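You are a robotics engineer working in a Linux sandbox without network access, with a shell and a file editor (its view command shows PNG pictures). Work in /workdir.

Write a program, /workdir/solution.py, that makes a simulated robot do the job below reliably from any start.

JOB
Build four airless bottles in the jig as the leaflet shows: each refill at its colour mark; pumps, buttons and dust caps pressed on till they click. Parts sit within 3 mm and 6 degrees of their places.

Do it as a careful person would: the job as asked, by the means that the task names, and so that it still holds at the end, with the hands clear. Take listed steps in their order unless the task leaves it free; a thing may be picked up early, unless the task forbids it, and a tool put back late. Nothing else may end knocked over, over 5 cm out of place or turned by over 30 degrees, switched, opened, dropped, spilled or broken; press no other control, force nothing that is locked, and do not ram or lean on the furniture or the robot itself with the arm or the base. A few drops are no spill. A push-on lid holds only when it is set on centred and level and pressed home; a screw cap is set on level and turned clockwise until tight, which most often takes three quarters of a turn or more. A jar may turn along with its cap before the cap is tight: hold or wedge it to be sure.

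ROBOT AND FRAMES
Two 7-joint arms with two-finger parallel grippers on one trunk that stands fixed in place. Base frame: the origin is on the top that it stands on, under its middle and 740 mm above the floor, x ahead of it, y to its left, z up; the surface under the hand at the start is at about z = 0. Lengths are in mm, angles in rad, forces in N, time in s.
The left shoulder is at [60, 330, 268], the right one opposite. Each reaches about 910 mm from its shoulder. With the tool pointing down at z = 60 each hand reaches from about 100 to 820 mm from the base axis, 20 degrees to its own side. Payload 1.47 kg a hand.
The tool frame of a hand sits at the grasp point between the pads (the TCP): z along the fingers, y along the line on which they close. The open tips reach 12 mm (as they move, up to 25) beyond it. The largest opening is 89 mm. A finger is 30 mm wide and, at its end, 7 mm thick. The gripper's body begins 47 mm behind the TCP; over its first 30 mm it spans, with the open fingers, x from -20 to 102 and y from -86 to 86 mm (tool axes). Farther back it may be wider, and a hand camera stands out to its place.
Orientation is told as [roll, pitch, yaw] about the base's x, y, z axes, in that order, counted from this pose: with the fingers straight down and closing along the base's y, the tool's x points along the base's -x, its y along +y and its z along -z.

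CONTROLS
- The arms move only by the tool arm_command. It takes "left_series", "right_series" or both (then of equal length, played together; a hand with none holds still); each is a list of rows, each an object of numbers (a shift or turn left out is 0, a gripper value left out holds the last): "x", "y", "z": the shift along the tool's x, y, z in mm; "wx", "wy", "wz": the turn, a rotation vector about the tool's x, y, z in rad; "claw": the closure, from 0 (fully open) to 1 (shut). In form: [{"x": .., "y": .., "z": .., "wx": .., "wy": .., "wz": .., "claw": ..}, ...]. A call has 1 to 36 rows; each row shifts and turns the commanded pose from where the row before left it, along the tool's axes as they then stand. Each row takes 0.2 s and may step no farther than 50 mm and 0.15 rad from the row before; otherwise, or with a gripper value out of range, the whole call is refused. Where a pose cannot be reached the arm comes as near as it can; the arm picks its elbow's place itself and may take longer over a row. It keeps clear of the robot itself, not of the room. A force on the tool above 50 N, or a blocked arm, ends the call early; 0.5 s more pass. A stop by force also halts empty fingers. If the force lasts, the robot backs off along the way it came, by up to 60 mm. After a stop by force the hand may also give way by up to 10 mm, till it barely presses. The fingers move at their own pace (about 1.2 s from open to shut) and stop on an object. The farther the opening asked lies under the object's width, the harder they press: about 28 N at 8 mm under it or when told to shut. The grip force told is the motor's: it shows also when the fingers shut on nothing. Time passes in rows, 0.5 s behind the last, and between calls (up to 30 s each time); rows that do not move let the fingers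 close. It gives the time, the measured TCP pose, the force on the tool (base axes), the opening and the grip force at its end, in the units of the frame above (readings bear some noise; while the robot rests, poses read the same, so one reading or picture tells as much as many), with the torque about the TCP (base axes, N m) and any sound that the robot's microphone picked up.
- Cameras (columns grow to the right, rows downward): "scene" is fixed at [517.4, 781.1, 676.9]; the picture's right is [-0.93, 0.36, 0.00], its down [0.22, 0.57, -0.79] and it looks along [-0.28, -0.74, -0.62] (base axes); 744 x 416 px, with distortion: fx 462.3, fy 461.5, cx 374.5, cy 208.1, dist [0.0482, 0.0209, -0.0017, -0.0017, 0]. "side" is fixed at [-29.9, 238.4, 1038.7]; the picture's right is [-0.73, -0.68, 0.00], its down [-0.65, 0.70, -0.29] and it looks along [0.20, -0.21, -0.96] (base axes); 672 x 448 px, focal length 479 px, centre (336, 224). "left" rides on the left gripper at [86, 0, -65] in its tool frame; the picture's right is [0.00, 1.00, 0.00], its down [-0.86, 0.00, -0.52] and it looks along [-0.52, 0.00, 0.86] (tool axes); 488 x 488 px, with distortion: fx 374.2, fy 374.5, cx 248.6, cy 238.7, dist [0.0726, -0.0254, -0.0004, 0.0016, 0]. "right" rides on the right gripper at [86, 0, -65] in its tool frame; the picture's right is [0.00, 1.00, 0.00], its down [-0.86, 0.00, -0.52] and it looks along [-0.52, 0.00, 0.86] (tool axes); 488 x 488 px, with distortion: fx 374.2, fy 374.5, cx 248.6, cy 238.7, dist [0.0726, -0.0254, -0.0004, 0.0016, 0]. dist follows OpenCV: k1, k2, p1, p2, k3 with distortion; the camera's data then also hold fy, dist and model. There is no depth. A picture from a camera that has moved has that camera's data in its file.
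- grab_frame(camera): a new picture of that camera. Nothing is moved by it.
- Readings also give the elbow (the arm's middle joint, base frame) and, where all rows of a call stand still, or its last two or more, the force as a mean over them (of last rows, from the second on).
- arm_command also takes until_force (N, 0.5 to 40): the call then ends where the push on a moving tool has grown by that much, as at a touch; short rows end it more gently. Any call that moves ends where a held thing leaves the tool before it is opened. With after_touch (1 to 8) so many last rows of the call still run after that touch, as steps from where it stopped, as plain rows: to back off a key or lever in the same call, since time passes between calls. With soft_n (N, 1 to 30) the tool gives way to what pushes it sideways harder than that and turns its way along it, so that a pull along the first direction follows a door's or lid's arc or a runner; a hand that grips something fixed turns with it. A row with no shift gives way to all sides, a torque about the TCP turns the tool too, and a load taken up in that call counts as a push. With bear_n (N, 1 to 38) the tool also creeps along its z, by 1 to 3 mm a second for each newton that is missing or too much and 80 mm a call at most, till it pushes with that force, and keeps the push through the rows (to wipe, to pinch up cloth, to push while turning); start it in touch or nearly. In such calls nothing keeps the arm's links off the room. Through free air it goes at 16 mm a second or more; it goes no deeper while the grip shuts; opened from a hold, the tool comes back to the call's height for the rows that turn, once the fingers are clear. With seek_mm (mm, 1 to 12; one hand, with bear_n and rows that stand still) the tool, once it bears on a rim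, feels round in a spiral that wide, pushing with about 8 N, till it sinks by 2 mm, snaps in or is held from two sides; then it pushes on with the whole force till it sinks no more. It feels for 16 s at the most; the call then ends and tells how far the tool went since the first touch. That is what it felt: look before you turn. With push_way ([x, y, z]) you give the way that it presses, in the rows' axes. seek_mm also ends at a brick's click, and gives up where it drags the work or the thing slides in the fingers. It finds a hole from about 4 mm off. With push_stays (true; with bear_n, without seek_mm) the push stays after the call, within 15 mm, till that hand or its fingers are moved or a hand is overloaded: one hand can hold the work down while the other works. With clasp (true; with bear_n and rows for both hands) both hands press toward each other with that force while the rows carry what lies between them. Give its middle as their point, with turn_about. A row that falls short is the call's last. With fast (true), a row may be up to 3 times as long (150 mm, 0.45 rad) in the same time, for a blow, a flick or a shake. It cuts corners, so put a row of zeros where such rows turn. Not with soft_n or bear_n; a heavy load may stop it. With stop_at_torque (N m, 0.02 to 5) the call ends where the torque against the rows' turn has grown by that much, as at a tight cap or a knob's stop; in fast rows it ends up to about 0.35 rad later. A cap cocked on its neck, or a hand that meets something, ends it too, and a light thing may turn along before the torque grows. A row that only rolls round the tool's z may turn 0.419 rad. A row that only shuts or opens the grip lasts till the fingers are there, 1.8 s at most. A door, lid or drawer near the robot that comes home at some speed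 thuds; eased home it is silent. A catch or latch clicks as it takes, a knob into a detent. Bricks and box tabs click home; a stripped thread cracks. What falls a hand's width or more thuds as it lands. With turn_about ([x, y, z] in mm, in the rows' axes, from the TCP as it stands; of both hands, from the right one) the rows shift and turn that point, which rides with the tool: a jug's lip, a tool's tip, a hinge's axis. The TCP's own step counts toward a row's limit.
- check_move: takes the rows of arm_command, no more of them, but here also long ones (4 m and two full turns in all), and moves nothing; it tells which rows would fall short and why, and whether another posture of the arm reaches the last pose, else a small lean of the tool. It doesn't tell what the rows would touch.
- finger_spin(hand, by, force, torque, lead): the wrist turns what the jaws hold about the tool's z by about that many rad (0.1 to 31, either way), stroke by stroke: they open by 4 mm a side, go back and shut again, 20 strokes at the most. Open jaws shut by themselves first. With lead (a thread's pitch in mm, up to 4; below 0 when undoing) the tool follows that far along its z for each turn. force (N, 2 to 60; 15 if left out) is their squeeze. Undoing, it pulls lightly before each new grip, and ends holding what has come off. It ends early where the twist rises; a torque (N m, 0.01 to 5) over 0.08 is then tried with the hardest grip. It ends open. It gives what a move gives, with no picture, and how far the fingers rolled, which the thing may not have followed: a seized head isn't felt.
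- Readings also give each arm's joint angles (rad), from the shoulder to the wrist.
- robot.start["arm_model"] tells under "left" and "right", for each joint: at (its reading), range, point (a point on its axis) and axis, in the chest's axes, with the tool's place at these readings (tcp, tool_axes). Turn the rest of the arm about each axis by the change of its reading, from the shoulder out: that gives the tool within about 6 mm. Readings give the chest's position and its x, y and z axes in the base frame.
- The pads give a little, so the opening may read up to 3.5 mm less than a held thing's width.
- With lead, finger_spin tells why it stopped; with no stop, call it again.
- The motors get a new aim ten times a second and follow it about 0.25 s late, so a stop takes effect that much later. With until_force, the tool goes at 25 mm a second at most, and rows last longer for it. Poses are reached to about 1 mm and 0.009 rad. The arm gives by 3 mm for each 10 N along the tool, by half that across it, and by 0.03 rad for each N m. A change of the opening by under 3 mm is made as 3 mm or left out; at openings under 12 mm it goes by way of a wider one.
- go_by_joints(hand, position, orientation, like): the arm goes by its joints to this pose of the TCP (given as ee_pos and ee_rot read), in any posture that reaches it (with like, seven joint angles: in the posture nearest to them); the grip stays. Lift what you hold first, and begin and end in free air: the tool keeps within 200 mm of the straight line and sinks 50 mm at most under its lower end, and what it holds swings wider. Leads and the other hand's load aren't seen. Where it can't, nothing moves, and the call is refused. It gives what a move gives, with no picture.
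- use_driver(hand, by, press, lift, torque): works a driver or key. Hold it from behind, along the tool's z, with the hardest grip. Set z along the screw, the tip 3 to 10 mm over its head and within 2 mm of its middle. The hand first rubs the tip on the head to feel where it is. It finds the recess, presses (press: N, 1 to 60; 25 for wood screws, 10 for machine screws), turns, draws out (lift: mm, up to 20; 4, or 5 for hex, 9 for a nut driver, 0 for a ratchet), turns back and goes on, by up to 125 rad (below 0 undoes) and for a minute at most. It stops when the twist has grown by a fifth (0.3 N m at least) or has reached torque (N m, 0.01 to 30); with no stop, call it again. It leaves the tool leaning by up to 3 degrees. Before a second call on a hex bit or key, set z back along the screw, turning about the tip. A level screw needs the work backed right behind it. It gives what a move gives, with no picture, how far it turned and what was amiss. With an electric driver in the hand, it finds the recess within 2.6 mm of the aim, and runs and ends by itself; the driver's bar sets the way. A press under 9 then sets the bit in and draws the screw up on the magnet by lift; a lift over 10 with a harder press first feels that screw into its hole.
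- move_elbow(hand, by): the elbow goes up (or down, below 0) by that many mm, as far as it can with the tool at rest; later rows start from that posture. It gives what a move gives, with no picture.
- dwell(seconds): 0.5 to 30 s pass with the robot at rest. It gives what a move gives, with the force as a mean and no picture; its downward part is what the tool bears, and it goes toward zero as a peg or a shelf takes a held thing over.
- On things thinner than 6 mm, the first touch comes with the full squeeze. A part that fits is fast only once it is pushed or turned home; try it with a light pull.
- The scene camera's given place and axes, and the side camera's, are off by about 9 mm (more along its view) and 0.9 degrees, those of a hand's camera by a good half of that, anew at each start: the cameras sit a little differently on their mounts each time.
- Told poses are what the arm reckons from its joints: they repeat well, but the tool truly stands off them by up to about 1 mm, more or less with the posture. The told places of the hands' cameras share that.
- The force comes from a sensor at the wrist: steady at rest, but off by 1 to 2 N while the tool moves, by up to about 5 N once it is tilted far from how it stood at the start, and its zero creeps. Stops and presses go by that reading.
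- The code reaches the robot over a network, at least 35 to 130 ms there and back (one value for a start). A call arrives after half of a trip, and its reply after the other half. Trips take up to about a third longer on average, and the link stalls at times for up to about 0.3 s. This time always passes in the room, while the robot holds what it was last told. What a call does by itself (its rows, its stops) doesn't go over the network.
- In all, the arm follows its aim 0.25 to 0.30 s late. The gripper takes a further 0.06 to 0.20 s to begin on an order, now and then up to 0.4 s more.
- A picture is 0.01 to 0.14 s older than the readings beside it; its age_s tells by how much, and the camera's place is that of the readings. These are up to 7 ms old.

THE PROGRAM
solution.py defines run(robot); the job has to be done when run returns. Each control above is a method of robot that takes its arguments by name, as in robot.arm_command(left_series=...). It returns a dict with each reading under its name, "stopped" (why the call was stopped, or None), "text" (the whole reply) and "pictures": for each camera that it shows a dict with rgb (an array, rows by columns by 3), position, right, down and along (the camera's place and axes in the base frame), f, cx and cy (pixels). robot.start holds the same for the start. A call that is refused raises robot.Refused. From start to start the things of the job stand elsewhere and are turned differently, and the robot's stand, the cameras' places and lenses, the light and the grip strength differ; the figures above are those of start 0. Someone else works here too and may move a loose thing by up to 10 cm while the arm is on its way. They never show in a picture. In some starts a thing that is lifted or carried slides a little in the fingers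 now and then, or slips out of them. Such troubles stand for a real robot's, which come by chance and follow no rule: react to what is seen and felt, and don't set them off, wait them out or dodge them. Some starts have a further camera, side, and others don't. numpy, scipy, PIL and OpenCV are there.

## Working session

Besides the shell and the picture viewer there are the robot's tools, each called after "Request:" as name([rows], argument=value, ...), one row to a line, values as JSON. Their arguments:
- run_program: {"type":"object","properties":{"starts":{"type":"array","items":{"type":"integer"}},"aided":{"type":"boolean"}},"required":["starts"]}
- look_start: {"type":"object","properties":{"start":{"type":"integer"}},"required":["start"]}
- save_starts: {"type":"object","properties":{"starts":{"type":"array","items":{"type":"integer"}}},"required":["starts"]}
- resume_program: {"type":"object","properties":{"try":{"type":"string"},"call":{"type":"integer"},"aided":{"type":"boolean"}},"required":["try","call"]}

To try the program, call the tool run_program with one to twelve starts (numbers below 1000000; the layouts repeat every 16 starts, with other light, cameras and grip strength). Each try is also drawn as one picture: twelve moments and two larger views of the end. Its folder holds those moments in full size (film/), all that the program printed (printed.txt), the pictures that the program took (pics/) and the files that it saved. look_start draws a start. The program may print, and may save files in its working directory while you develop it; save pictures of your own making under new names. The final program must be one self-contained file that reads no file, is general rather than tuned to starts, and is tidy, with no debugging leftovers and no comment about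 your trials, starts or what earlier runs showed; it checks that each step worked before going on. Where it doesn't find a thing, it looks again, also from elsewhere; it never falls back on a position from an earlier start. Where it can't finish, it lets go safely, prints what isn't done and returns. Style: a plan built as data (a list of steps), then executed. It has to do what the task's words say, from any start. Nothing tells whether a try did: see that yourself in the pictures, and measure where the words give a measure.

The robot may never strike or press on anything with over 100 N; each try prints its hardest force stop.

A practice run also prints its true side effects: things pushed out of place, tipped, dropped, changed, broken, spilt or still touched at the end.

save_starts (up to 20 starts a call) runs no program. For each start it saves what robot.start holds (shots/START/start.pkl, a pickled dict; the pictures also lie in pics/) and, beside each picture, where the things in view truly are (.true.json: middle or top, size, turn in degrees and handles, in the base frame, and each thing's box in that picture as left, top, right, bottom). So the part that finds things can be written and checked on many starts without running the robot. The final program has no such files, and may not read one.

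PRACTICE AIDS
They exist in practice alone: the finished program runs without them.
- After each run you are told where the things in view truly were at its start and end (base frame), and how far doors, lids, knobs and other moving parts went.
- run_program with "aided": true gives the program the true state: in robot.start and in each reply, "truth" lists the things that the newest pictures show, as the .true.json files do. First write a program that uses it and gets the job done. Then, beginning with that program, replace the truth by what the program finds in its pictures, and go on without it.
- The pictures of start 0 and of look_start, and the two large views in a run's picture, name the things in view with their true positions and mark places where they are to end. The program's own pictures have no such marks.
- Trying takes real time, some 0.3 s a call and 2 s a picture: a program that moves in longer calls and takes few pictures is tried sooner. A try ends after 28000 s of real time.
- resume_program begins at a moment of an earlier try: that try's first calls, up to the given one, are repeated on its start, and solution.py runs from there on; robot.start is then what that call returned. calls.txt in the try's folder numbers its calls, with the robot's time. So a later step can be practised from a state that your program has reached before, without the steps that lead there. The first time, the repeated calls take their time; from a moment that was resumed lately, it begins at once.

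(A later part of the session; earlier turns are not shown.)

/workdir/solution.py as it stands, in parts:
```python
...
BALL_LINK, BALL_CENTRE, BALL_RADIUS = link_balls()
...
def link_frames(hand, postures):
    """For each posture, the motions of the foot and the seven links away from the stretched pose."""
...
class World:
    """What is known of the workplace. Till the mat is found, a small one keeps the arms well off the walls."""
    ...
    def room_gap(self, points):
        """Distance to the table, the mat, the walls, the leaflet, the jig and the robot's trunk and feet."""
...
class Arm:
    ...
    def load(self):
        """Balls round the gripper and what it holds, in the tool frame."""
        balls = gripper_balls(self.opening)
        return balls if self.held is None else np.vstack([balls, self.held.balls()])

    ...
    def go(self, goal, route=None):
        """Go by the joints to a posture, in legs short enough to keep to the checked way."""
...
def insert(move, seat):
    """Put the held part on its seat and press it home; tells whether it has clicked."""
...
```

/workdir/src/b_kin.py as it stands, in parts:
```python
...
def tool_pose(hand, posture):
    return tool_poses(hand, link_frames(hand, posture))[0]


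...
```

```bash
cd /workdir && sed -n 110,186p src/c_world.py; cat src/d_arm.py
```

```text
def box_gap(points, frame, low, high):
    local = place(inverse(frame), points)
    return corner_gap(*np.moveaxis(np.maximum(np.subtract(low, local), local - high), -1, 0))


MAT_SIZE, MAT_TOP = np.array([320.0, 880.0]), 10.0
ROOM_AHEAD, ROOM_RIGHT, ROOM_LEFT = 218.0, 205.0, 305.0     # free beyond the mat's edges
JIG_LOW, JIG_HIGH = np.array([-45.0, -126.0, -28.0]), np.array([31.0, 126.0, 0.0])
JIG_TOP = 38.0
LEAFLET_SIZE, LEAFLET_LEAN = np.array([420.0, 305.0]), 0.52


@dataclass
class World:
    """What is known of the workplace. Till the mat is found, a small one keeps the arms well off the walls."""
    mat_low: tuple = (100, -265)
    mat_high: tuple = (420, 300)
    jig: np.ndarray = None          # frame on its top, amid the holes; y runs along the row
    leaflet: np.ndarray = None      # frame on the table, amid its lower edge; y runs along that edge
    colours: list = None            # of the marks, in the order of the holes
    loose: list = field(default_factory=list)
    fitted: list = field(default_factory=list)

    def inside_mat(self, points):
        """How far the points lie within the mat's outline; below 0 outside it."""
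        return np.minimum(points[..., :2] - self.mat_low, self.mat_high - points[..., :2]).min(-1)

    def over_jig(self, points, margin=0.0):
        if self.jig is None:
            return np.zeros(np.shape(points)[:-1], bool)
        local = (points[..., :2] - self.jig[:2, 3]) @ self.jig[:2, :2]
        return ((local > JIG_LOW[:2] - margin) & (local < JIG_HIGH[:2] + margin)).all(-1)

    def floor(self, points):
        return np.maximum(MAT_TOP * (self.inside_mat(points) > 0), JIG_TOP * self.over_jig(points))

    def wall_gap(self, points):
        x, y = points[..., 0], points[..., 1]
        return np.min([self.mat_high[0] + ROOM_AHEAD - x, y - self.mat_low[1] + ROOM_RIGHT, self.mat_high[1] + ROOM_LEFT - y], 0)

    def boxes(self):
        """The jig and the leaflet with its stand, each as a frame and two opposite corners."""
        out = [] if self.jig is None else [(self.jig, JIG_LOW, JIG_HIGH)]
        if self.leaflet is not None:
            half, sheet = LEAFLET_SIZE[0] / 2, self.leaflet @ pose(turn(LEAFLET_LEAN * EY))
            out += [(sheet, (-1, -half, 0), (5, half, LEAFLET_SIZE[1])), (self.leaflet, (0, -half, 0), (205, half, 4)),
                    (self.leaflet, (95, 30 - half, 0), (205, half - 30, 165))]
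        return out

    def room_gap(self, points):
        """Distance to the table, the mat, the walls, the leaflet, the jig and the robot's trunk and feet."""
        x, y, z = np.moveaxis(points, -1, 0)
        gaps = [z, box_gap(points, np.eye(4), [*self.mat_low, -50], [*self.mat_high, MAT_TOP]), self.wall_gap(points),
                corner_gap(np.hypot(x, y) - 50, z - 130), np.hypot(x + 20 + 0.2 * z, y) - 45, box_gap(points, np.eye(4), (0, -28, 80), (78, 28, 125)),
                corner_gap(np.hypot(x - FOOT[0], abs(y) + FOOT[1]) - 64, z - 12)]
        if self.leaflet is None:
            gaps.append(corner_gap(0.85 * (self.mat_high[0] - x) + 0.52 * z - 20, z - 300))
        return np.min(gaps + [box_gap(points, *box) for box in self.boxes()], 0)

    def gap(self, points, ignore=()):
        out = self.room_gap(points)
        for part in self.loose + self.fitted:
            near = ((points - part.centre) ** 2).sum(-1) < 150 ** 2
            if part not in ignore and near.any():
                out[near] = np.minimum(out[near], part.gap(points[near]))
        return out

    def room_for(self, frames, balls, ignore=()):
        """The room left over round these balls when they ride on each of the frames."""
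        centres = balls[:, :3] @ np.swapaxes(frames[..., :3, :3], -1, -2) + frames[..., None, :3, 3]
        return (self.gap(centres, ignore) - ball_margin(balls[:, 3])).min(-1)


def ball_margin(radius):
    """The room that a ball of the robot needs round its middle."""
    return radius + np.clip(0.3 * radius, 1, 12)


# -------------------------------------------------------------------------------------- the arms

HOME = np.array([0.0, -0.3, 0.0, 1.9, 0.0, 1.4, 0.0])
JOINT_COST = np.array([1.0, 1.0, 0.7, 0.7, 0.5, 0.4, 0.15])
WIDEST = 89.0
YAWS = np.linspace(-np.pi, np.pi, 12, endpoint=False)
CRUISE = 95.0       # above the tallest loose part
TRUNK_BALLS = np.array([(-0.2 * z, 0, z, 58 if z < 140 else 35) for z in range(0, 500, 30)]
                       + [(52, 0, 105, 40)] + [(FOOT[0], y, 3, 66) for y in (FOOT[1], -FOOT[1])], float)


@dataclass(frozen=True)
class Care:
    """How much room the arms allow themselves."""
    body_margin: float      # to the robot itself
    spares: tuple           # by how much the open fingers may be wider than a part
    by_corners: bool        # whether a part may be taken with the corners of the pads


AMPLE, NARROW, TIGHT = Care(22.0, (18, 9), False), Care(26.0, (9, 5.5), True), Care(17.0, (9, 5.5), True)


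class Rig:
    """The robot with its latest readings."""

    def __init__(self, robot, world):
        self.robot, self.world, self.state = robot, world, dict(robot.start)
        self.arms = {hand: Arm(self, hand) for hand in HANDS}
        self.clicks = 0
        self.care = AMPLE

    def call(self, control, **arguments):
        reply = getattr(self.robot, control)(**arguments)
        self.state.update(reply)
        self.clicks += any(sound in str(reply.get("heard")) for sound in ("snap", "click"))
        return reply


class Arm:
    def __init__(self, rig, hand):
        self.rig, self.world, self.hand = rig, rig.world, hand
        self.mount = CAMERA_MOUNT       # where the camera truly sits in the tool frame
        self.slack = np.zeros(7)        # how far the joints truly stand beyond their readings
        self.held = None                # the part in the fingers, in the tool frame
        self.aim = self.told            # the pose last commanded
        self.rest = None                # the posture in which it waits while the other arm works
        self.barred = []                # postures that the robot has refused
        self.random = np.random.default_rng(0)

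    def reading(self, name):
        return np.array(self.rig.state[f"{self.hand}_{name}"], float)

    @property
    def other(self):
        return self.rig.arms[HANDS[1 - HANDS.index(self.hand)]]

    @property
    def posture(self):
        return self.reading("joint angles") + self.slack

    @property
    def opening(self):
        return float(self.reading("grip_width"))

    @property
    def force(self):
        return self.reading("ft_force")

    @property
    def told(self):
        return pose(Rotation.from_euler("xyz", self.reading("ee_rot")).as_matrix() @ FINGERS_DOWN, self.reading("ee_pos"))

    @property
    def error(self):
        return tool_error(self.hand, self.reading("joint angles"), self.slack)

    @property
    def tool(self):
        return self.told @ self.error

    def load(self):
        """Balls round the gripper and what it holds, in the tool frame."""
        balls = gripper_balls(self.opening)
        return balls if self.held is None else np.vstack([balls, self.held.balls()])

    def balls(self, postures, load):
        frames = link_frames(self.hand, postures)
        links, tools = frames[:, BALL_LINK], tool_poses(self.hand, frames)
        centres = np.concatenate([np.einsum("nbij,bj->nbi", links[..., :3, :3], BALL_CENTRE) + links[..., :3, 3],
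                                  load[:, :3] @ tools[:, :3, :3].transpose(0, 2, 1) + tools[:, None, :3, 3]], 1)
        return centres, np.r_[BALL_RADIUS, load[:, 3]], np.r_[BALL_LINK, np.full(len(load), 7)]

    def balls_in_sight(self):
        """Balls round the parts of the robot that may show in this hand's pictures, apart from its fingers."""
        (own, own_radii, links), (theirs, their_radii, _) = (arm.balls(arm.posture, arm.load()) for arm in (self, self.other))
        return np.vstack([np.column_stack([own[0], own_radii])[links < 6], np.column_stack([theirs[0], their_radii]), TRUNK_BALLS])

    def clearance(self, postures, load, floor=-np.inf):
        """For each posture, the room left over to the things, to the robot itself and to a floor at that height."""
        centres, radii, links = self.balls(postures, load)
        moving, outer, inner = links > 1, links > 4, links < 3
        gaps = [(self.world.gap(centres[:, moving]) - ball_margin(radii[moving])).min(1),
                (centres[:, outer, 2] - radii[outer]).min(1) - floor]
        theirs, their_radii, _ = self.other.balls(self.other.posture if self.other.rest is None else self.other.rest, self.other.load())
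        for a, a_radii, b, b_radii in ((centres[:, outer], radii[outer], centres[:, inner], radii[inner]), (centres[:, moving], radii[moving], theirs, their_radii)):
            squares = (a ** 2).sum(-1)[:, :, None] + (b ** 2).sum(-1)[:, None] - 2 * a @ b.transpose(0, 2, 1)
            gaps.append((np.sqrt(np.maximum(squares, 0)) - a_radii[:, None] - b_radii).min((1, 2)) - self.rig.care.body_margin)
        gaps += [100 * (abs(np.atleast_2d(postures) - barred) @ JOINT_COST - 0.3) for barred in self.barred]
        return np.min(gaps, 0)

    def best_postures(self, target, load, near=None):
        """Free postures at the target as (cost, posture), the most natural first; near is the posture to come from."""
        found = postures_for(self.hand, target)
        cost = 0.5 * (found[:, 2] ** 2 + found[:, 4] ** 2) + np.maximum(0.4 - found[:, 5], 0)
        cost += 0.25 * abs(found - (self.posture if near is None else near)) @ JOINT_COST
        cost += 4 * np.maximum(0.3 - np.minimum(found - JOINT_LOW, JOINT_HIGH - found), 0).sum(1)
        for batch in np.split(np.argsort(cost), (24, 80, 200))[:3]:
            if len(batch):
                room = self.clearance(found[batch], np.empty((0, 4)))
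                free = room > 0
                free[free] = self.clearance(found[batch[free]], load) > 0 if free.any() else False
                total = cost[batch] + np.maximum(25 - room, 0) / 25
                if free.any():
                    return [(total[i], found[batch[i]]) for i in np.argsort(total) if free[i]]
        return []

    def approach(self, target, ways, load, near=None):
        """The best straight and free move to the target from one of these shifts: (cost, shift, posture at its start) or None."""
        for way, (cost, posture) in itertools.product(ways, self.best_postures(target, load, near)[:13:6]):
            path = follow(self.hand, posture, moved(target, way))
            if path is not None and self.clearance(path, load).min() > 0:
                return cost, way, path[-1]
        return None

    def route(self, start, goal, load, effort):
        """Postures to pass on a free way from one posture to another, or None."""
        ends = self.clearance([start, goal], load, floor=CRUISE - 18)

        def free(a, b, wanted):
            way = np.linspace(a, b, 3 + int(abs(b - a) @ JOINT_COST / 0.035))
            from_ends = [abs(way - end) @ JOINT_COST for end in (start, goal)]
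            needed = np.min([np.full(len(way), wanted)] + [room - 1.5 + 40 * far for room, far in zip(ends, from_ends)], 0)
            return all((self.clearance(way[i::4], load, floor=CRUISE - 18) > needed[i::4]).all() for i in (2, 0, 1, 3) if i < len(way))

        def shortened(path, wanted):
            last = max(i for i in range(1, len(path)) if i == 1 or free(path[0], path[i], wanted))
            return [path[last]] + (shortened(path[last:], wanted) if last < len(path) - 1 else [])

        def nearest(tree, posture):
            return min(tree, key=lambda path: abs(path[-1] - posture) @ JOINT_COST)

        for wanted, rounds in ((18, effort // 5), (6, effort)):
            if free(start, goal, wanted):
                return [goal]
            trees = [[start]], [[goal]]
            for i in range(rounds):
                middle = start + self.random.uniform() * (goal - start)
                aim = middle + self.random.uniform() * (HOME - middle) * (JOINT_COST > 0.2) + min(0.15 + i / 80, 1) * self.random.normal(size=7)
                path = nearest(trees[i % 2], aim)
                via = path[-1] + (aim - path[-1]) * min(1, self.random.uniform(0.3, 1.5) / (abs(aim - path[-1]) @ JOINT_COST))
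                if within_limits(via) and free(path[-1], via, wanted):
                    trees[i % 2].append(path + [via])
                    facing = nearest(trees[1 - i % 2], via)
                    if free(via, facing[-1], wanted):
                        whole = path + [via] + facing[::-1]
                        return shortened(whole[::-1] if i % 2 else whole, wanted)
        return None

    def go(self, goal, route=None):
        """Go by the joints to a posture, in legs short enough to keep to the checked way."""
        route = route or self.route(self.posture, goal, self.load(), 600)
        if route is None:
            self.barred.append(goal)
            raise NoWay(f"the {self.hand} arm finds no free way")
        if self.other.rest is not None:
            self.other.park()
        for corner in route:
            start = self.posture
            legs = np.linspace(start, corner, 2 + int((abs(corner - start) * JOINT_COST ** 0.5).max() / 0.7))
            for a, b in zip(legs, legs[1:]):
                self.leg(a, b)

    def leg(self, start, end, halvings=4):
        """One move by the joints; what the robot refuses is asked for in halves."""
        like = end - self.slack
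        target = tool_pose(self.hand, like)
        try:
            reply = self.rig.call("go_by_joints", hand=self.hand, position=target[:3, 3].tolist(), like=like.tolist(),
                                  orientation=Rotation.from_matrix(target[:3, :3] @ FINGERS_DOWN).as_euler("xyz").tolist())
        except self.rig.robot.Refused as refusal:
            if not halvings:
                self.barred.append(end)
                raise NoWay(f"the {self.hand} arm's move was refused: {refusal}") from None
            self.leg(start, (start + end) / 2, halvings - 1)
            self.leg((start + end) / 2, end, halvings - 1)
        else:
            self.note_aim(target, reply)
            self.expect_no_stop(reply)

    def reach(self, targets, dearest=np.inf):
        """Go to the most natural of these tool poses."""
        load = self.load()
        targets = [target for target in targets if self.world.room_for(target, load) > 12 and (place(target, load[:, :3])[:, 2] - load[:, 3]).min() > CRUISE]
        options = sorted((option for target in targets for option in self.best_postures(target, load)[:2]), key=lambda o: o[0])
        for posture in [posture for cost, posture in options if cost < dearest][:4]:
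            route = self.route(self.posture, posture, load, 250)
            if route is not None:
                return self.go(posture, route)
        raise NoWay(f"the {self.hand} arm can't reach its aim")

    def park(self):
        if self.rest is None:
            self.reach([pose(tool_axes(yaw), place(MIRROR[self.hand], (310, -345, 470))) for yaw in YAWS])
            self.rest = self.posture
        elif abs(self.posture - self.rest).max() > 0.1:
            self.go(self.rest)

    def expect_no_stop(self, reply):
        if reply["stopped"]:
            raise Trouble(f"the {self.hand} arm was {reply['stopped']}")

    def stands_off(self, aim, by):
        """Whether the tool is farther from the aim than the force on it accounts for."""
        return np.linalg.norm(aim[:3, 3] - self.told[:3, 3]) > by + np.linalg.norm(self.force)

    def note_aim(self, aim, reply):
        self.aim = self.told if reply["stopped"] or self.stands_off(aim, 2.5) else aim

    def command(self, rows, aim, **options):
        try:
            reply = self.rig.call("arm_command", **{f"{self.hand}_series": rows}, **options)
        except self.rig.robot.Refused as refusal:
            raise Trouble(f"the {self.hand} arm's move was refused: {refusal}") from None
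        self.note_aim(aim, reply)
        if "until_force" not in options or "force" not in str(reply["stopped"]):
            self.expect_no_stop(reply)
        if not reply["stopped"] and self.stands_off(aim, 5):
            self.barred.append(self.posture)
            raise NoWay(f"the {self.hand} arm fell short of its aim")

    def line(self, target, step=30.0, **options):
        """Lead the commanded pose straight to the target."""
        start, end = self.aim, target @ inverse(self.error)
        shift, spin = end[:3, 3] - start[:3, 3], rotvec(start[:3, :3].T @ end[:3, :3])
        count = min(34, max(1, math.ceil(np.linalg.norm(shift) / step), math.ceil(np.linalg.norm(spin) / 0.12)))
        steps = [np.r_[between(start, end, i / count)[:3, :3].T @ shift, spin] / count for i in range(count)]
        self.command([dict(zip(("x", "y", "z", "wx", "wy", "wz"), row.tolist())) for row in steps], end, **options)

    def feel_to(self, target, force=4.0):
        """Move straight toward the target till something is touched; tells how far short of it the tool stays."""
        way = unit(target[:3, 3] - self.tool[:3, 3])
        self.line(target, 2.0, until_force=force)
        return float((target[:3, 3] - self.tool[:3, 3]) @ way)

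    def set_opening(self, opening):
        self.command([{"claw": float(np.clip(1 - opening / WIDEST, 0, 1))}], self.aim)

    def view(self):
        return View(self.rig.call("grab_frame", camera=self.hand)["pictures"][self.hand], self)
```

```bash
cd /workdir && cat src/b_kin.py | sed -n 1,75p; cat work/env.py; grep -h "leant" runs/0*/out.txt | sed 's/stopped (.*measur//' | cut -c1-200
```

```text
# ---------------------------------------------------------------------------------- the arms' shape
# All of it is given for the right arm, stretched upward on its foot. The left arm is its mirror image.

FOOT = np.array([60.0, -330.0, 0.0])
JOINT_POINTS = np.array([[0, 0, 268], [0, 0, 268], [0, 0, 561], [52.5, 0, 561], [-25, 0, 903.5], [-25, 0, 903.5], [-101, 0, 1000.5]])
TOOL_AT_ZERO = pose(np.diag([-1.0, -1.0, 1.0]), [-101, 0, 1150.4])
JOINT_LOW = np.array([-3.054, -2.024, -3.054, -0.052, -3.054, -1.658, -3.054])
JOINT_HIGH = np.array([3.054, 2.059, 3.054, 3.159, 3.054, 3.106, 3.054])
JOINT_MARGIN = np.array([0.1, 0.1, 0.1, 0.04, 0.1, 0.1, 0.12])
MIRROR = {"right": np.eye(4), "left": np.diag([1.0, -1.0, 1.0, 1.0])}
CAMERA_MOUNT = pose(np.array([[0, 1, 0], [-0.8562, 0, -0.5166], [-0.5166, 0, 0.8562]]).T, [86.3, 0, -64.2])

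# Capsules round the links: link, one end, other end, radius.
LINK_CAPSULES = [
    (0, (0, 0, 0), (0, 0, 150), 50), (1, (0, 0, 200), (0, 0, 268), 54),
    (2, (0, 68, 268), (0, 68, 365), 54), (2, (0, 0, 375), (0, 0, 375), 50),
    (3, (0, 0, 440), (5, 0, 500), 46), (3, (52, 32, 561), (52, -40, 561), 52),
    (4, (52, -78, 561), (-20, -68, 648), 50), (4, (-25, -10, 655), (-25, 0, 755), 46),
    (5, (-25, -25, 800), (-25, -52, 903), 42), (6, (-25, 22, 903), (-101, 0, 913), 46),
    (6, (-62, 0, 950), (-62, 0, 950), 38), (6, (-101, 0, 950), (-101, 0, 985), 44)]


def link_balls():
    balls = []
    for link, a, b, radius in LINK_CAPSULES:
        count = 1 + math.ceil(np.linalg.norm(np.subtract(b, a)) / 45)
        balls += [(link, *centre, radius) for centre in np.linspace(a, b, count)]
    balls = np.array(balls)
    return balls[:, 0].astype(int), balls[:, 1:4], balls[:, 4]


BALL_LINK, BALL_CENTRE, BALL_RADIUS = link_balls()


def tip_reach(opening):
    """How far the fingertips stand beyond the TCP at this opening."""
    return float(np.interp(opening, [0, 15, 35, 50, 62, 75, 89], [24.2, 25, 24.7, 23.2, 21, 17.5, 12]))


def gripper_balls(opening):
    """Balls (x, y, z, radius) in the tool frame that cover the gripper and its camera."""
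    tip, half = tip_reach(opening), opening / 2
    knuckle_y = np.interp(opening, [0, 35, 45, 89], [46, 61, 66, 78])
    knuckle_z = np.interp(opening, [0, 35, 45, 89], [-44, -47, -51, -68])
    side = [(x, half + 3.5, tip - back, 4) for x in (-11.5, -4, 4, 11.5) for back in (3.7, 10)]
    side += [(x, half + 6.8, tip - back, 7.5) for x in (-8, 0, 8) for back in (19, 32)]
    side += [(0, half + 11, tip - 44, 12), (0, (half + 11 + knuckle_y) / 2, (tip - 44 + knuckle_z) / 2, 12), (0, knuckle_y, knuckle_z, 13)]
    side += [(x, y, -58, 14) for x in (-11, 11) for y in (14, 42)]
    side += [(0, 29, -80, 31), (0, 22, -115, 37), (-47, 8, -93, 17), (-47, 8, -111, 17)]
    middle = [(96, 0, -84, 24), (66, 0, -106, 13), (48, 0, -118, 13)]
    return np.array(side + [(x, -y, z, r) for x, y, z, r in side] + middle, float)


def axis_turns(index, angles):
    """Rotation matrices about z (even joints) or y (odd joints)."""
    cos, sin = np.cos(angles), np.sin(angles)
    out = np.tile(np.eye(3), (len(angles), 1, 1))
    i, j = (0, 1) if index % 2 == 0 else (2, 0)
    out[:, i, i], out[:, j, j], out[:, j, i], out[:, i, j] = cos, cos, sin, -sin
    return out


def link_frames(hand, postures):
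    """For each posture, the motions of the foot and the seven links away from the stretched pose."""
    postures = np.atleast_2d(postures)
    frames = np.empty((len(postures), 8, 4, 4))
    frames[:, 0] = MIRROR[hand] @ pose(origin=FOOT)
    for i, point in enumerate(JOINT_POINTS):
        joint = np.tile(np.eye(4), (len(postures), 1, 1))
        joint[:, :3, :3] = axis_turns(i, postures[:, i])
        joint[:, :3, 3] = point - joint[:, :3, :3] @ point
        frames[:, i + 1] = frames[:, i] @ joint
    return frames
import sys,glob,pickle,time,json
for f in sorted(glob.glob('/workdir/src/[a-x]_*.py')): exec(compile(open(f).read(),f,'exec'))
np.set_printoptions(suppress=True,precision=2,linewidth=170)
class FakeRobot:
    def __init__(s,r): s.start=r
def views_of(L,W=None):
    rig=Rig(FakeRobot(L[0][2]),W); V=[]
    for tag,h,r,p in L:
        rig.state=dict(r); v=View(p,rig.arms[h]); v.tag=tag; v.read=r; V.append(v)
    return rig.arms,V
def load(s):
    lo,L=pickle.load(open(sorted(glob.glob(f'/workdir/runs/00[5-7]_start{s}/log.pkl'))[-1],'rb'))
    return (lo,)+views_of(L)
def truth(s):
    T={}
    for f in glob.glob(f'/workdir/shots/{s%16}/pics/*.true.json'):
        for t in json.load(open(f))['things']: T[(t['name'],tuple(t['centre']))]=t
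    return list(T.values())
def montage(ims,cols,path='/workdir/work/m.png'):
    H=max(i.shape[0] for i in ims); W=max(i.shape[1] for i in ims); rows=(len(ims)+cols-1)//cols
    M=np.zeros((rows*H,cols*W,3),np.uint8)
    for k,i in enumerate(ims): M[k//cols*H:k//cols*H+i.shape[0],k%cols*W:k%cols*W+i.shape[1]]=i
    cv2.imwrite(path,M[:,:,::-1])
STARTS=[s for s in range(16) if glob.glob(f'/workdir/runs/00[5-7]_start{s}/log.pkl')]
def setup(s):
    import os
    lo,arms,V=load(s); c=f'/workdir/work/cache{s}.pkl'
    if os.path.exists(c):
        d,m,order=pickle.load(open(c,'rb')); W=World(*d)
        for h in m: arms[h].mount,arms[h].slack=m[h]
        for v in V: v.follow_calibration()
    else:
        J,order=find_jig(V); W=World(lo,lo+MAT_SIZE,calibrate(V,J,order)); measure_mat(V,W); print(s,'leaflet',measure_leaflet(V,W),W.leaflet[:3,3]-W.jig[:3,3],rotvec(W.leaflet[:3,:3]),W.mat_low-W.jig[:2,3],W.mat_high-W.jig[:2,3])
        pickle.dump(((W.mat_low,W.mat_high,W.jig,W.leaflet),{h:(a.mount,a.slack) for h,a in arms.items()},order),open(c,'wb'))
    return W,arms,V
def crop(v,parts,c,half=45,size=240,draw=True,gamma=0.7):
    px=v.project(np.array(c,float)); h=half*v.focal[0]/np.linalg.norm(v.eye-c); k=size/(2*h)
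    M=np.array([[k,0,size/2-k*px[0]],[0,k,size/2-k*px[1]]]); im=cv2.warpAffine((255*(v.rgb/255.)**gamma).astype(np.uint8),M,(size,size),flags=cv2.INTER_CUBIC)
    for p,col in zip(parts if draw else [],[(255,0,0),(0,255,255),(255,255,0),(255,0,255)]*9):
        pts,t,w=visible_edges(p,v,outline_plan(p.shape,3),[])
        for q in v.project(pts[w>.15])@M[:,:2].T+M[:,2]: cv2.circle(im,(int(round(q[0])),int(round(q[1]))),0,col,1)
    return im
def unpk(p): return None if p is None else Part(SHAPES[p[0]],*p[1:])
def run_views(d,pick=lambda l:True):
    """views of a logged run, with the run's calibration"""
    d=d if d.startswith('/') else sorted(glob.glob(f'/workdir/runs/{d}*'))[-1]
    L,w,m=pickle.load(open(d+'/log.pkl','rb')); W=World(*w); rig=Rig(FakeRobot(L[0]['state']),W); V=[]
    for h in m: rig.arms[h].mount,rig.arms[h].slack=m[h]
    files=[f for f in sorted(glob.glob(d+'/pics/*.png'),key=lambda f:int(f.split('/')[-1].split('_')[0])) if not f.split('/')[-1].startswith('000')]
    for l,f in zip(L,files):
        if not pick(l): continue
        rig.state=dict(l['state']); v=View(dict(l['cam'],rgb=cv2.imread(f)[:,:,::-1]),rig.arms[l['hand']]); v.log=l; v.n=l['n']; v.file=f; V.append(v)
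    return W,rig,V
def restore(W,rig,v):
    l=v.log; rig.state=dict(l['state']); W.loose=[unpk(p) for p in l['loose']]; W.fitted=[unpk(p) for p in l['fitted']]; v.arm.held=unpk(l['held'])
[ 593  859.9]       . r 1  [ 260.3 -148.4  132.8] F [-0.7  1.1  0. ] w 40.6   the right forearm leant on something, up to 19 N
[ 595  861.0]       . r 2  [ 261.7 -146.9   84.3] F [-0.7  1.1 -0.1] w 40.6   the right forearm leant on something, up to 11 N
[ 600  869.5]       . r 5  [ 260.6 -146.9  133.4] F [-0.3  1.3  0.7] w 22.7   the right forearm leant on something, up to 26 N
[ 657  933.7]       . r 0  [268.9  85.5 337.4] F [-0.2  1.2 -0.8] w 40.6  ed one the right upper arm leant on something, up to 27 N stops so far: 1
[1249 1955.2]       . r 0  [ 217.4 -148.   533.9] F [-0.3  0.  -0.3] w 50.5   the right forearm leant on something, up to 129 N head pan, tilt: [0.257, 1.115] hardest press of base, trunk or arm so fa
```

```bash
cd /workdir && cat > work/t_lean.py <<'EOF'
import sys; sys.path.insert(0,'work')
import pickle, numpy as np
exec(open('runs/030_start77/solution.py').read().split('# ---- development')[0])
np.set_printoptions(suppress=True, precision=2, linewidth=200)
G = pickle.load(open('runs/030_start77/go.pkl','rb'))
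LOG, Wd, cal = pickle.load(open('runs/030_start77/log.pkl','rb'))
print(Wd[0], Wd[1])
for n,h,like,got in G:
    if 1243<=n<=1253: print(n,h,np.array(like),np.array(got))
W = World(); W.mat_low, W.mat_high, W.jig, W.leaflet, W.colours = Wd
q = np.array([0.37,-0.71,0.29,1.73,0.05,1.91,-0.72])
fr = link_frames('right', q[None])
c = np.einsum("nbij,bj->nbi", fr[:, BALL_LINK][..., :3, :3], BALL_CENTRE) + fr[:, BALL_LINK][..., :3, 3]
for l, cc, r in zip(BALL_LINK, c[0], BALL_RADIUS): print(l, cc, r, (W.room_gap(cc[None]) - r).round(0))
EOF
python3 work/t_lean.py; cat runs/030_start77/pics/000_scene.json | head -c 700; ls runs/030_start77/pics | head
```

```text
[ 138.68 -269.99] [458.68 610.01]
1244 right [ 0.47  0.13 -0.46  2.23  0.39  0.89  1.12] [ 0.4   0.12 -0.39  2.23  0.39  0.88  1.12]
1246 right [ 0.47 -0.04  0.16  2.15  0.4   0.99 -0.66] [ 0.64 -0.04 -0.    2.15  0.39  0.99 -0.65]
1247 right [ 0.28 -0.21  0.31  1.99  0.38  1.31 -0.69] [ 0.29 -0.22  0.3   2.    0.38  1.3  -0.69]
1248 right [-0.07 -0.38  0.62  1.83  0.37  1.62 -0.73] [-0.03 -0.38  0.59  1.83  0.36  1.62 -0.72]
1250 right [-0.15 -0.75  0.19  1.79  0.22  1.93 -2.  ] [-0.09 -0.74  0.17  1.8   0.2   1.92 -1.97]
1251 right [-0.02 -0.62 -0.02  1.88 -0.01  1.88 -2.65] [ 0.   -0.62 -0.04  1.88 -0.02  1.88 -2.65]
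1252 left [ 0.82 -0.41 -0.04  2.42  0.36  1.53 -2.44] [ 0.82 -0.41 -0.04  2.43  0.36  1.53 -2.44]
0 [  60. -330.    0.] 50.0 [-62.]
0 [  60.  -330.    37.5] 50.0 [-24.]
0 [  60. -330.   75.] 50.0 [13.]
0 [  60.  -330.   112.5] 50.0 [50.]
0 [  60. -330.  150.] 50.0 [88.]
1 [  60. -330.  200.] 54.0 [91.]
1 [  60. -330.  234.] 54.0 [91.]
1 [  60. -330.  268.] 54.0 [91.]
2 [  35.41 -266.6   268.  ] 54.0 [154.]
2 [  15.76 -274.22  292.52] 54.0 [147.]
2 [  -3.89 -281.84  317.04] 54.0 [139.]
2 [ -23.54 -289.47  341.56] 54.0 [132.]
2 [  -5.03 -355.22  349.14] 50.0 [70.]
3 [ -44.53 -370.54  398.44] 46.0 [58.]
3 [ -61.32 -376.29  422.75] 46.0 [53.]
3 [ -78.12 -382.04  447.06] 46.0 [47.]
3 [-105.77 -345.46  516.72] 52.0 [78.]
3 [ -86.01 -374.8   523.43] 52.0 [48.]
3 [ -66.26 -404.14  530.14] 52.0 [19.]
4 [ -45.38 -434.91  537.95] 50.0 [-10.]
4 [ -40.19 -419.53  572.08] 50.0 [5.]
4 [ -35.   -404.14  606.2 ] 50.0 [21.]
4 [ -29.82 -388.75  640.33] 50.0 [36.]
4 [ -59.54 -338.31  637.23] 46.0 [91.]
4 [ -39.27 -316.92  653.16] 46.0 [112.]
4 [ -18.99 -295.54  669.09] 46.0 [133.]
4 [   1.29 -274.15  685.02] 46.0 [155.]
5 [  45.47 -269.11  710.95] 42.0 [164.]
5 [  73.4  -257.14  729.29] 42.0 [176.]
5 [ 101.33 -245.17  747.63] 42.0 [188.]
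5 [ 129.26 -233.2   765.97] 42.0 [200.]
6 [  87.04 -173.24  756.07] 46.0 [220.]
6 [ 124.36 -159.68  759.75] 46.0 [246.]
6 [ 161.68 -146.13  763.44] 46.0 [274.]
6 [ 139.66 -169.47  720.31] 38.0 [265.]
6 [ 170.3  -146.42  727.46] 44.0 [277.]
6 [ 178.45 -146.69  693.42] 44.0 [279.]
{"position": [-94.5, 17.2, 775.7], "right": [0.2535, -0.9673, 0.0], "down": [-0.8684, -0.2275, -0.4405], "along": [0.4262, 0.1117, -0.8977], "f": 282.1, "cx": 374.5, "cy": 208.1, "fy": 281.6, "dist": [0.0482, 0.0209, -0.0017, -0.0017, 0], "model": "radial", "age_s": 0.049}000_left.json
000_left.png
000_right.json
000_right.png
000_scene.json
000_scene.png
000_side.json
000_side.png
007_left.json
007_left.png
```

```bash
cd /workdir && cat > work/t_lean2.py <<'EOF'
import sys; sys.path.insert(0,'work')
from env import *
def balls(h,q):
    fr = link_frames(h, np.array(q)[None])
    return (np.einsum("nbij,bj->nbi", fr[:, BALL_LINK][..., :3, :3], BALL_CENTRE) + fr[:, BALL_LINK][..., :3, 3])[0]
R=[]
for f in sorted(glob.glob('runs/0[23]*/go.pkl')):
    prev={}
    for n,h,like,got in pickle.load(open(f,'rb')):
        d=np.linalg.norm(balls(h,like)-balls(h,got),axis=1).max()
        R.append((d,f[5:-7],n,h,np.array(like),np.array(got)))
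D=np.array([r[0] for r in R]); print(len(D),np.percentile(D,[50,90,99,99.9,100]).round(1))
for r in sorted(R,key=lambda r:-r[0])[:14]: print(round(r[0]),*r[1:], tool_pose(r[3],r[4])[:3,3].round())
Q=np.array([r[4] for r in R]); print(np.percentile(Q,[0,.1,1,5,50,95,99,99.9,100],axis=0))
q=np.array([-0.33,-0.96,0.18,1.66,0.27,2.11,-1.35]); T=tool_pose('right',q); print(T.round(2))
print(tool_pose('right',np.array([-0.03,-0.38,0.59,1.83,0.36,1.62,-0.72])).round(2)); print(tool_pose('right',np.array([0.37,-0.71,0.29,1.73,0.05,1.91,-0.72])).round(2))
print(np.c_[BALL_LINK,balls('right',q)].round()[11::3])
EOF
python3 work/t_lean2.py; grep -n "1249 1955.2\] *\. r" runs/030_start77/out.txt | cut -c1-900; cat runs/030_start77/printed.txt | tail -3 | cut -c1-300; sed -n 75,144p src/b_kin.py
```

```text
3107 [  2.2   6.5  17.7  34.9 115.5]
116 030_start77 201 right [-0.42 -0.97  0.25  1.97  0.45  1.6  -2.06] [ 0.09 -0.9   0.13  2.    0.14  1.49 -1.76] [ 314. -226.  545.]
87 030_start77 77 right [-0.27 -1.07  0.48  1.95 -0.24  1.99 -2.81] [ 0.06 -0.93  0.45  1.93 -0.36  2.07 -2.56] [ 192. -287.  518.]
37 029_start34 14 left [ 0.3   0.01  0.65  2.19 -0.02  1.04 -0.08] [ 0.85  0.01  0.1   2.19 -0.01  1.03 -0.08] [311. -17. 167.]
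35 030_start37 96 right [ 2.64 -1.34 -1.01  2.87 -1.08  1.71 -0.44] [ 2.57 -1.24 -0.97  2.87 -1.03  1.62 -0.49] [ 115. -113.  123.]
32 030_start36 309 left [-0.37 -1.65 -1.47  3.12 -0.82  1.23  2.09] [-0.38 -1.56 -1.41  3.13 -0.74  1.15  2.03] [257. 423. 134.]
30 030_start37 98 right [ 2.79 -0.81 -0.56  2.28 -1.1   2.23 -0.38] [ 2.66 -0.76 -0.5   2.29 -1.07  2.14 -0.43] [186. -56. 395.]
27 030_start37 95 right [ 2.45 -0.9  -1.1   2.25 -1.34  1.46 -0.37] [ 2.39 -0.81 -1.09  2.25 -1.28  1.37 -0.39] [391.  12. 277.]
25 029_start45 247 left [ 1.62  0.75 -1.9   2.75  0.19  1.57  2.4 ] [ 1.59  0.83 -1.86  2.75  0.24  1.58  2.33] [136. 416. 136.]
25 030_start42 12 left [ 1.64 -0.03 -0.65  2.23 -0.06  1.03 -0.32] [ 1.28 -0.03 -0.29  2.24 -0.05  1.02 -0.33] [298. -15. 167.]
24 029_start61 254 left [ 1.62  0.75 -1.9   2.75  0.19  1.57  2.4 ] [ 1.58  0.82 -1.85  2.75  0.24  1.58  2.34] [138. 414. 136.]
23 030_start77 298 left [ 1.47  0.54 -1.74  2.6   0.13  1.51  2.55] [ 1.45  0.62 -1.73  2.6   0.17  1.52  2.49] [192. 421. 127.]
23 030_start39 11 left [ 0.4   0.05  0.54  2.16 -0.04  1.04 -0.08] [ 0.73  0.04  0.21  2.16 -0.02  1.04 -0.09] [322. -21. 167.]
22 030_start37 94 right [ 2.18 -0.7  -0.67  2.41 -0.96  1.36 -0.12] [ 2.09 -0.66 -0.61  2.43 -0.92  1.3  -0.15] [248.   6. 289.]
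22 029_start35 357 right [ 1.36  0.04  0.1   2.25 -0.4   0.91 -1.51] [ 1.05  0.05  0.41  2.24 -0.42  0.92 -1.5 ] [164. 104. 149.]
[[-1.37 -1.65 -2.    0.56 -1.34 -1.25 -2.9 ]
 [-1.2  -1.48 -1.74  0.87 -0.95 -1.12 -2.87]
 [-0.88 -1.08 -0.83  1.3  -0.59 -0.36 -2.76]
 [-0.49 -0.88 -0.39  1.7  -0.38  0.43 -2.64]
 [ 0.43 -0.34  0.01  2.35 -0.01  1.16 -0.52]
 [ 1.2   0.33  0.4   2.85  0.54  1.89  2.56]
 [ 1.71  0.64  0.57  3.01  1.76  1.95  2.72]
 [ 2.44  0.98  0.82  3.1   2.75  2.07  2.76]
 [ 2.79  1.22  1.21  3.12  2.81  2.32  2.84]]
[[   0.23    0.92    0.31  182.  ]
 [   0.97   -0.25    0.02 -242.07]
 [   0.1     0.29   -0.95  574.06]
 [   0.      0.      0.      1.  ]]
[[  0.3    0.95  -0.07 321.97]
 [  0.95  -0.29   0.13 -39.12]
 [  0.11  -0.11  -0.99 409.28]
 [  0.     0.     0.     1.  ]]
[[   0.21    0.95    0.23  216.97]
 [   0.98   -0.22   -0.01 -147.98]
 [   0.04    0.23   -0.97  532.58]
 [   0.      0.      0.      1.  ]]
[[   2.    7. -240.  324.]
 [   3.  -95. -276.  386.]
 [   3. -137. -257.  479.]
 [   4. -151. -320.  527.]
 [   4. -132. -246.  600.]
 [   4.  -64. -240.  674.]
 [   5.   10. -287.  758.]
 [   6.   72. -235.  793.]
 [   6.  120. -246.  765.]]
1187:[1249 1955.2]       . r 0  [ 217.4 -148.   533.9] F [-0.3  0.  -0.3] w 50.5  stopped (right hand): the arm was blocked (forearm on something outside); the commanded pose is now the measur the right forearm leant on something, up to 129 N head pan, tilt: [0.257, 1.115] hardest press of base, trunk or arm so far: 126 N stops so far: 1
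fit the pump of bottle 1: the right arm was stopped (right hand): the arm was blocked (forearm on something outside); the commanded pose is now the measured one
fit the pump of bottle 1: the pump doesn't go in
Not done: fit the pump of bottle 1; fit the pump of bottle 2; fit the pump of bottle 3; fit the pump of bottle 4; fit the button of bottle 1; fit the button of bottle 2; fit the button of bottle 3; fit the button of bottle 4; fit the dust cap of bottle 1; fit the dust cap of bottle 2; fit the dust c
    return frames


def tool_poses(hand, frames):
    return frames[:, 7] @ TOOL_AT_ZERO @ MIRROR[hand]


def tool_pose(hand, posture):
    return tool_poses(hand, link_frames(hand, posture))[0]


def tool_error(hand, joints, slack):
    """Where the tool truly stands in its told frame when the joints are off their readings by slack."""
    told, true = tool_poses(hand, link_frames(hand, [joints, joints + slack]))
    return inverse(told) @ true


def postures_for(hand, target):
    """Postures within the joint limits that reach the target, one set for each angle of the last joint."""
    last = pose(origin=-FOOT) @ MIRROR[hand] @ target @ MIRROR[hand] @ inverse(TOOL_AT_ZERO)
    q7 = np.tile(np.arange(-2.92, 2.93, 0.04), 2)
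    wrist_axes = last[:3, :3] @ axis_turns(6, -q7)
    reach = place(last, JOINT_POINTS[6]) - wrist_axes @ (JOINT_POINTS[6] - JOINT_POINTS[5]) - JOINT_POINTS[0]
    upper, fore = JOINT_POINTS[3] - JOINT_POINTS[0], JOINT_POINTS[5] - JOINT_POINTS[3]
    bend = ((reach ** 2).sum(1) - upper @ upper - fore @ fore) / (2 * np.linalg.norm(upper) * np.linalg.norm(fore))
    q4 = angle(upper, fore) + np.arccos(np.clip(bend, -1, 1))
    elbow = axis_turns(3, q4)
    line, line_now, hinge = unit(upper + elbow @ fore), unit(reach), wrist_axes[:, :, 1]
    along = (elbow[:, :, 2] * line).sum(1)
    aside = elbow[:, :, 2] - along[:, None] * line
    hinge_along = (hinge * line_now).sum(1)
    hinge_aside = hinge - hinge_along[:, None] * line_now
    cos = -along * hinge_along / np.maximum(np.linalg.norm(aside, axis=1) * np.linalg.norm(hinge_aside, axis=1), 1e-9)
    sin = np.sqrt(np.clip(1 - cos ** 2, 0, 1)) * np.repeat([1, -1], len(q7) // 2)
    aside_now = cos[:, None] * unit(hinge_aside) + sin[:, None] * np.cross(line_now, unit(hinge_aside))
    arm = np.stack([line_now, aside_now, np.cross(line_now, aside_now)], 2) @ np.stack([line, unit(aside), np.cross(line, unit(aside))], 1)
    wrist = (arm @ elbow).transpose(0, 2, 1) @ wrist_axes
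    found = np.column_stack([
        np.arctan2(arm[:, 1, 2], arm[:, 0, 2]), np.arccos(np.clip(arm[:, 2, 2], -1, 1)), np.arctan2(arm[:, 2, 1], -arm[:, 2, 0]),
        q4, np.arctan2(-wrist[:, 0, 1], wrist[:, 1, 1]), np.arctan2(-wrist[:, 2, 0], wrist[:, 2, 2]), q7])
    found = found[(bend < 0.985) & (bend > -1) & (abs(cos) <= 1)]
    flipped = found * [1, -1, 1, 1, 1, 1, 1] - np.pi * np.sign(found) * [1, 0, 1, 0, 0, 0, 0]
    found = np.vstack([found, flipped])
    return found[within_limits(found)]


def within_limits(postures, share=1.0):
    return ((postures > JOINT_LOW + share * JOINT_MARGIN) & (postures < JOINT_HIGH - share * JOINT_MARGIN)).all(-1)


def follow(hand, posture, target):
    """The postures passed when the tool goes straight to the target with least joint motion; None if it can't."""
    start = tool_pose(hand, posture)
    length = np.linalg.norm(target[:3, 3] - start[:3, 3]) + 200 * np.linalg.norm(rotvec(start[:3, :3].T @ target[:3, :3]))
    count, path = max(1, math.ceil(length / 12)), [np.array(posture, float)]
    handed = np.linalg.det(MIRROR[hand])
    for i in range(1, count + 1):
        aim, q = between(start, target, i / count), path[-1]
        for _ in range(2):
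            frames = link_frames(hand, q)
            now = tool_poses(hand, frames)[0]
            axes = handed * np.array([frames[0, j, :3, 2 - j % 2] for j in range(7)])
            points = np.array([place(frames[0, j], JOINT_POINTS[j]) for j in range(7)])
            jacobian = np.vstack([np.cross(axes, now[:3, 3] - points).T, 200 * axes.T])
            error = np.r_[aim[:3, 3] - now[:3, 3], 200 * rotvec(aim[:3, :3] @ now[:3, :3].T)]
            q = q + jacobian.T @ np.linalg.solve(jacobian @ jacobian.T + 4 * np.eye(6), error)
        if np.linalg.norm(error) > 4 or not within_limits(q, 0.3) or abs(q - path[-1]).max() > 0.3:
            return None
        path.append(q)
```

```bash
cd /workdir && cat > work/t_lean3.py <<'EOF'
import sys; sys.path.insert(0,'work')
from env import *
def balls(h,q):
    fr = link_frames(h, np.array(q)[None])
    return (np.einsum("nbij,bj->nbi", fr[:, BALL_LINK][..., :3, :3], BALL_CENTRE) + fr[:, BALL_LINK][..., :3, 3])[0]
R=[]
for f in sorted(glob.glob('runs/0[23]*/go.pkl')):
    head='head pan' in open(f.replace('go.pkl','out.txt')).read(5000)
    for n,h,like,got in pickle.load(open(f,'rb')):
        a,b=balls('right',like),balls('right',got)
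        R.append((np.linalg.norm(a-b,axis=1).max(),f[5:-7],n,h[0],head,np.array(like),a[17].round(),b[17].round(), a[23].round()))
S=[r for r in R if r[6][0]<-60 and r[6][1]>-315]
for r in sorted(S,key=lambda r:-r[6][1])[:30]: print(round(r[0]),*r[1:])
print(len(S), sorted({(r[1],r[4]) for r in R if r[4]}))
EOF
python3 work/t_lean3.py | cut -c1-200; cat runs/030_start77/pics/000_side.json | head -c 300; grep -c . runs/030_start77/calls.txt;  python3 - <<'EOF'
import json,glob
for f in sorted(glob.glob('/workdir/runs/0[23]*/pics/000_scene.json')):
    print(f[14:26], [round(x) for x in json.load(open(f))['position']], end=' | ')
EOF
```

```text
1 029_start61 92 l False [-1.07 -1.03 -0.35  2.97 -0.25  1.3   0.11] [ -68. -142.  460.] [ -68. -141.  459.] [ -47. -258.  491.]
3 029_start45 99 l False [-1.04 -0.97 -0.23  3.04 -0.15  1.31  0.24] [ -61. -153.  475.] [ -63. -153.  474.] [ -24. -268.  495.]
1 029_start29 99 l False [-1.03 -0.96 -0.24  3.04 -0.15  1.3   0.24] [ -62. -157.  477.] [ -63. -158.  477.] [ -24. -272.  496.]
2 029_start45 101 l False [-1.01 -0.95 -0.16  3.04 -0.12  1.3   0.12] [ -62. -159.  479.] [ -63. -160.  479.] [ -15. -270.  499.]
3 029_start29 101 l False [-1.   -0.94 -0.17  3.04 -0.12  1.3   0.12] [ -62. -162.  481.] [ -64. -164.  481.] [ -15. -274.  500.]
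6 029_start45 300 l False [-0.85 -0.91 -0.13  3.01  0.06  0.83  2.48] [ -80. -186.  488.] [ -75. -183.  489.] [ -14. -288.  506.]
10 030_start42 39 l False [-0.87 -0.88 -0.41  2.68  0.13  1.6  -2.16] [ -85. -195.  490.] [ -93. -197.  486.] [ -58. -306.  535.]
3 030_start39 38 l False [-0.8  -0.93 -0.43  2.71  0.13  1.59 -2.08] [-103. -199.  480.] [-102. -197.  479.] [ -69. -307.  527.]
3 030_start42 81 r False [-0.66 -0.92 -0.09  3.04  0.06  1.23  0.52] [-105. -214.  487.] [-103. -215.  489.] [ -18. -299.  503.]
3 030_start36 294 l False [-0.73 -0.84 -0.15  3.    0.16  1.02  1.32] [ -85. -217.  502.] [ -83. -214.  502.] [  -8. -312.  512.]
2 030_start77 95 l False [-0.56 -1.05 -0.17  3.07 -0.22  1.36 -0.2 ] [-140. -219.  458.] [-141. -219.  457.] [ -51. -299.  485.]
13 030_start77 807 r False [-0.31 -0.91  1.21  2.46 -0.27  1.43 -0.27] [-132. -219.  466.] [-126. -224.  475.] [ -52. -129.  489.]
3 030_start77 97 l False [-0.6  -0.9  -0.01  2.94 -0.3   1.23 -0.25] [-106. -222.  490.] [-108. -224.  490.] [ -11. -295.  517.]
2 029_start29 98 l False [-0.67 -0.86 -0.21  2.84 -0.17  1.4   0.13] [ -97. -224.  497.] [ -98. -223.  497.] [ -24. -317.  528.]
2 029_start45 96 l False [-0.52 -1.06 -0.23  3.07 -0.26  1.38 -0.16] [-149. -228.  454.] [-148. -229.  455.] [ -60. -308.  481.]
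1 029_start61 90 l False [-0.52 -1.06 -0.22  3.07 -0.26  1.37 -0.16] [-148. -228.  455.] [-147. -227.  455.] [ -59. -307.  482.]
3 030_start36 226 l False [-0.51 -1.03 -0.07  2.9  -0.06  1.27  0.  ] [-140. -228.  463.] [-142. -228.  461.] [ -47. -293.  509.]
2 029_start45 98 l False [-0.57 -0.91 -0.07  2.94 -0.34  1.24 -0.21] [-112. -229.  489.] [-111. -229.  490.] [ -19. -303.  516.]
4 030_start36 475 l False [-0.74 -0.74 -0.17  2.91  0.15  0.88  1.88] [ -68. -231.  518.] [ -64. -229.  519.] [   6. -329.  528.]
2 029_start29 95 l False [-0.51 -1.06 -0.24  3.07 -0.27  1.37 -0.16] [-149. -232.  456.] [-148. -233.  457.] [ -60. -311.  482.]
10 030_start77 104 r False [-0.52 -0.7   0.57  1.81 -0.36  0.83 -2.3 ] [ -62. -232.  521.] [ -62. -241.  524.] [  -2. -203.  624.]
5 030_start47 302 r False [-0.42 -0.83  0.51  2.08 -0.06  1.84  2.56] [ -98. -235.  501.] [ -98. -230.  499.] [ -24. -210.  596.]
116 030_start77 201 r False [-0.42 -0.97  0.25  1.97  0.45  1.6  -2.06] [-131. -235.  475.] [-137. -344.  491.] [ -89. -228.  590.]
3 029_start29 40 l False [-0.52 -0.78  0.17  2.64 -0.1   1.77  2.72] [ -84. -242.  513.] [ -84. -240.  512.] [  20. -286.  561.]
5 029_start61 97 l False [-0.52 -0.86 -0.19  2.65 -0.13  1.5  -0.72] [-110. -248.  498.] [-113. -252.  497.] [ -31. -325.  551.]
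87 030_start77 77 r False [-0.27 -1.07  0.48  1.95 -0.24  1.99 -2.81] [-161. -248.  450.] [-147. -323.  482.] [-131. -206.  561.]
4 030_start47 556 r False [-0.35 -0.96  0.24  3.12  0.44  0.79  2.36] [-135. -249.  478.] [-133. -246.  478.] [ -17. -279.  490.]
3 029_start61 44 l False [-0.45 -0.79  0.11  2.76 -0.5   1.02  1.44] [ -94. -253.  511.] [ -94. -251.  510.] [  14. -300.  546.]
2 030_start37 174 l False [-0.4  -1.08 -0.34  2.91 -0.31  1.3   1.88] [-166. -258.  448.] [-167. -259.  447.] [ -81. -334.  493.]
2 029_start61 112 r False [-0.31 -1.    0.14  3.04  0.34  1.25  0.88] [-147. -260.  471.] [-145. -261.  472.] [ -31. -291.  498.]
157 []
{"position": [466.9, 927.3, 549.8], "right": [-0.9562, 0.2928, 0.0], "down": [0.1445, 0.4717, -0.8698], "along": [-0.2547, -0.8317, -0.4934], "f": 592.4, "cx": 336.0, "cy": 224.0, "age_s": 0.046}1464
020_start0/p [517, 781, 677] | 020_start2/p [173, 706, 796] | 020_start5/p [102, 880, 663] | 020_start9/p [441, 1173, 838] | 021_start1/p [266, 648, 728] | 022_start1/p [266, 648, 728] | 023_start4/p [610, -354, 873] | 023_start5/p [102, 880, 663] | 023_start7/p [221, 703, 730] | 023_start9/p [441, 1173, 838] | 024_start16/ [5, 816, 653] | 024_start17/ [288, 589, 802] | 024_start18/ [225, 696, 809] | 024_start19/ [414, 728, 766] | 024_start24/ [421, 756, 764] | 024_start27/ [-88, 5, 779] | 024_start5/p [102, 880, 663] | 024_start9/p [441, 1173, 838] | 025_start5/p [102, 880, 663] | 026_start20/ [309, 664, 837] | 026_start22/ [491, 608, 716] | 026_start26/ [217, 738, 633] | 026_start28/ [250, 724, 755] | 026_start29/ [470, 845, 696] | 026_start30/ [16, 798, 669] | 027_start29/ [470, 845, 696] | 027_start31/ [497, 576, 752] | 027_start32/ [-135, 1079, 843] | 027_start45/ [265, 820, 779] | 029_start29/ [470, 845, 696] | 029_start33/ [374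, 606, 765] | 029_start34/ [199, 809, 647] | 029_start35/ [-89, 10, 780] | 029_start45/ [265, 820, 779] | 029_start61/ [206, 853, 748] | 030_start36/ [500, 592, 853] | 030_start37/ [547, 707, 832] | 030_start39/ [-90, -12, 778] | 030_start42/ [-119, -430, 890] | 030_start47/ [225, 705, 687] | 030_start77/ [-94, 17, 776] | 
```

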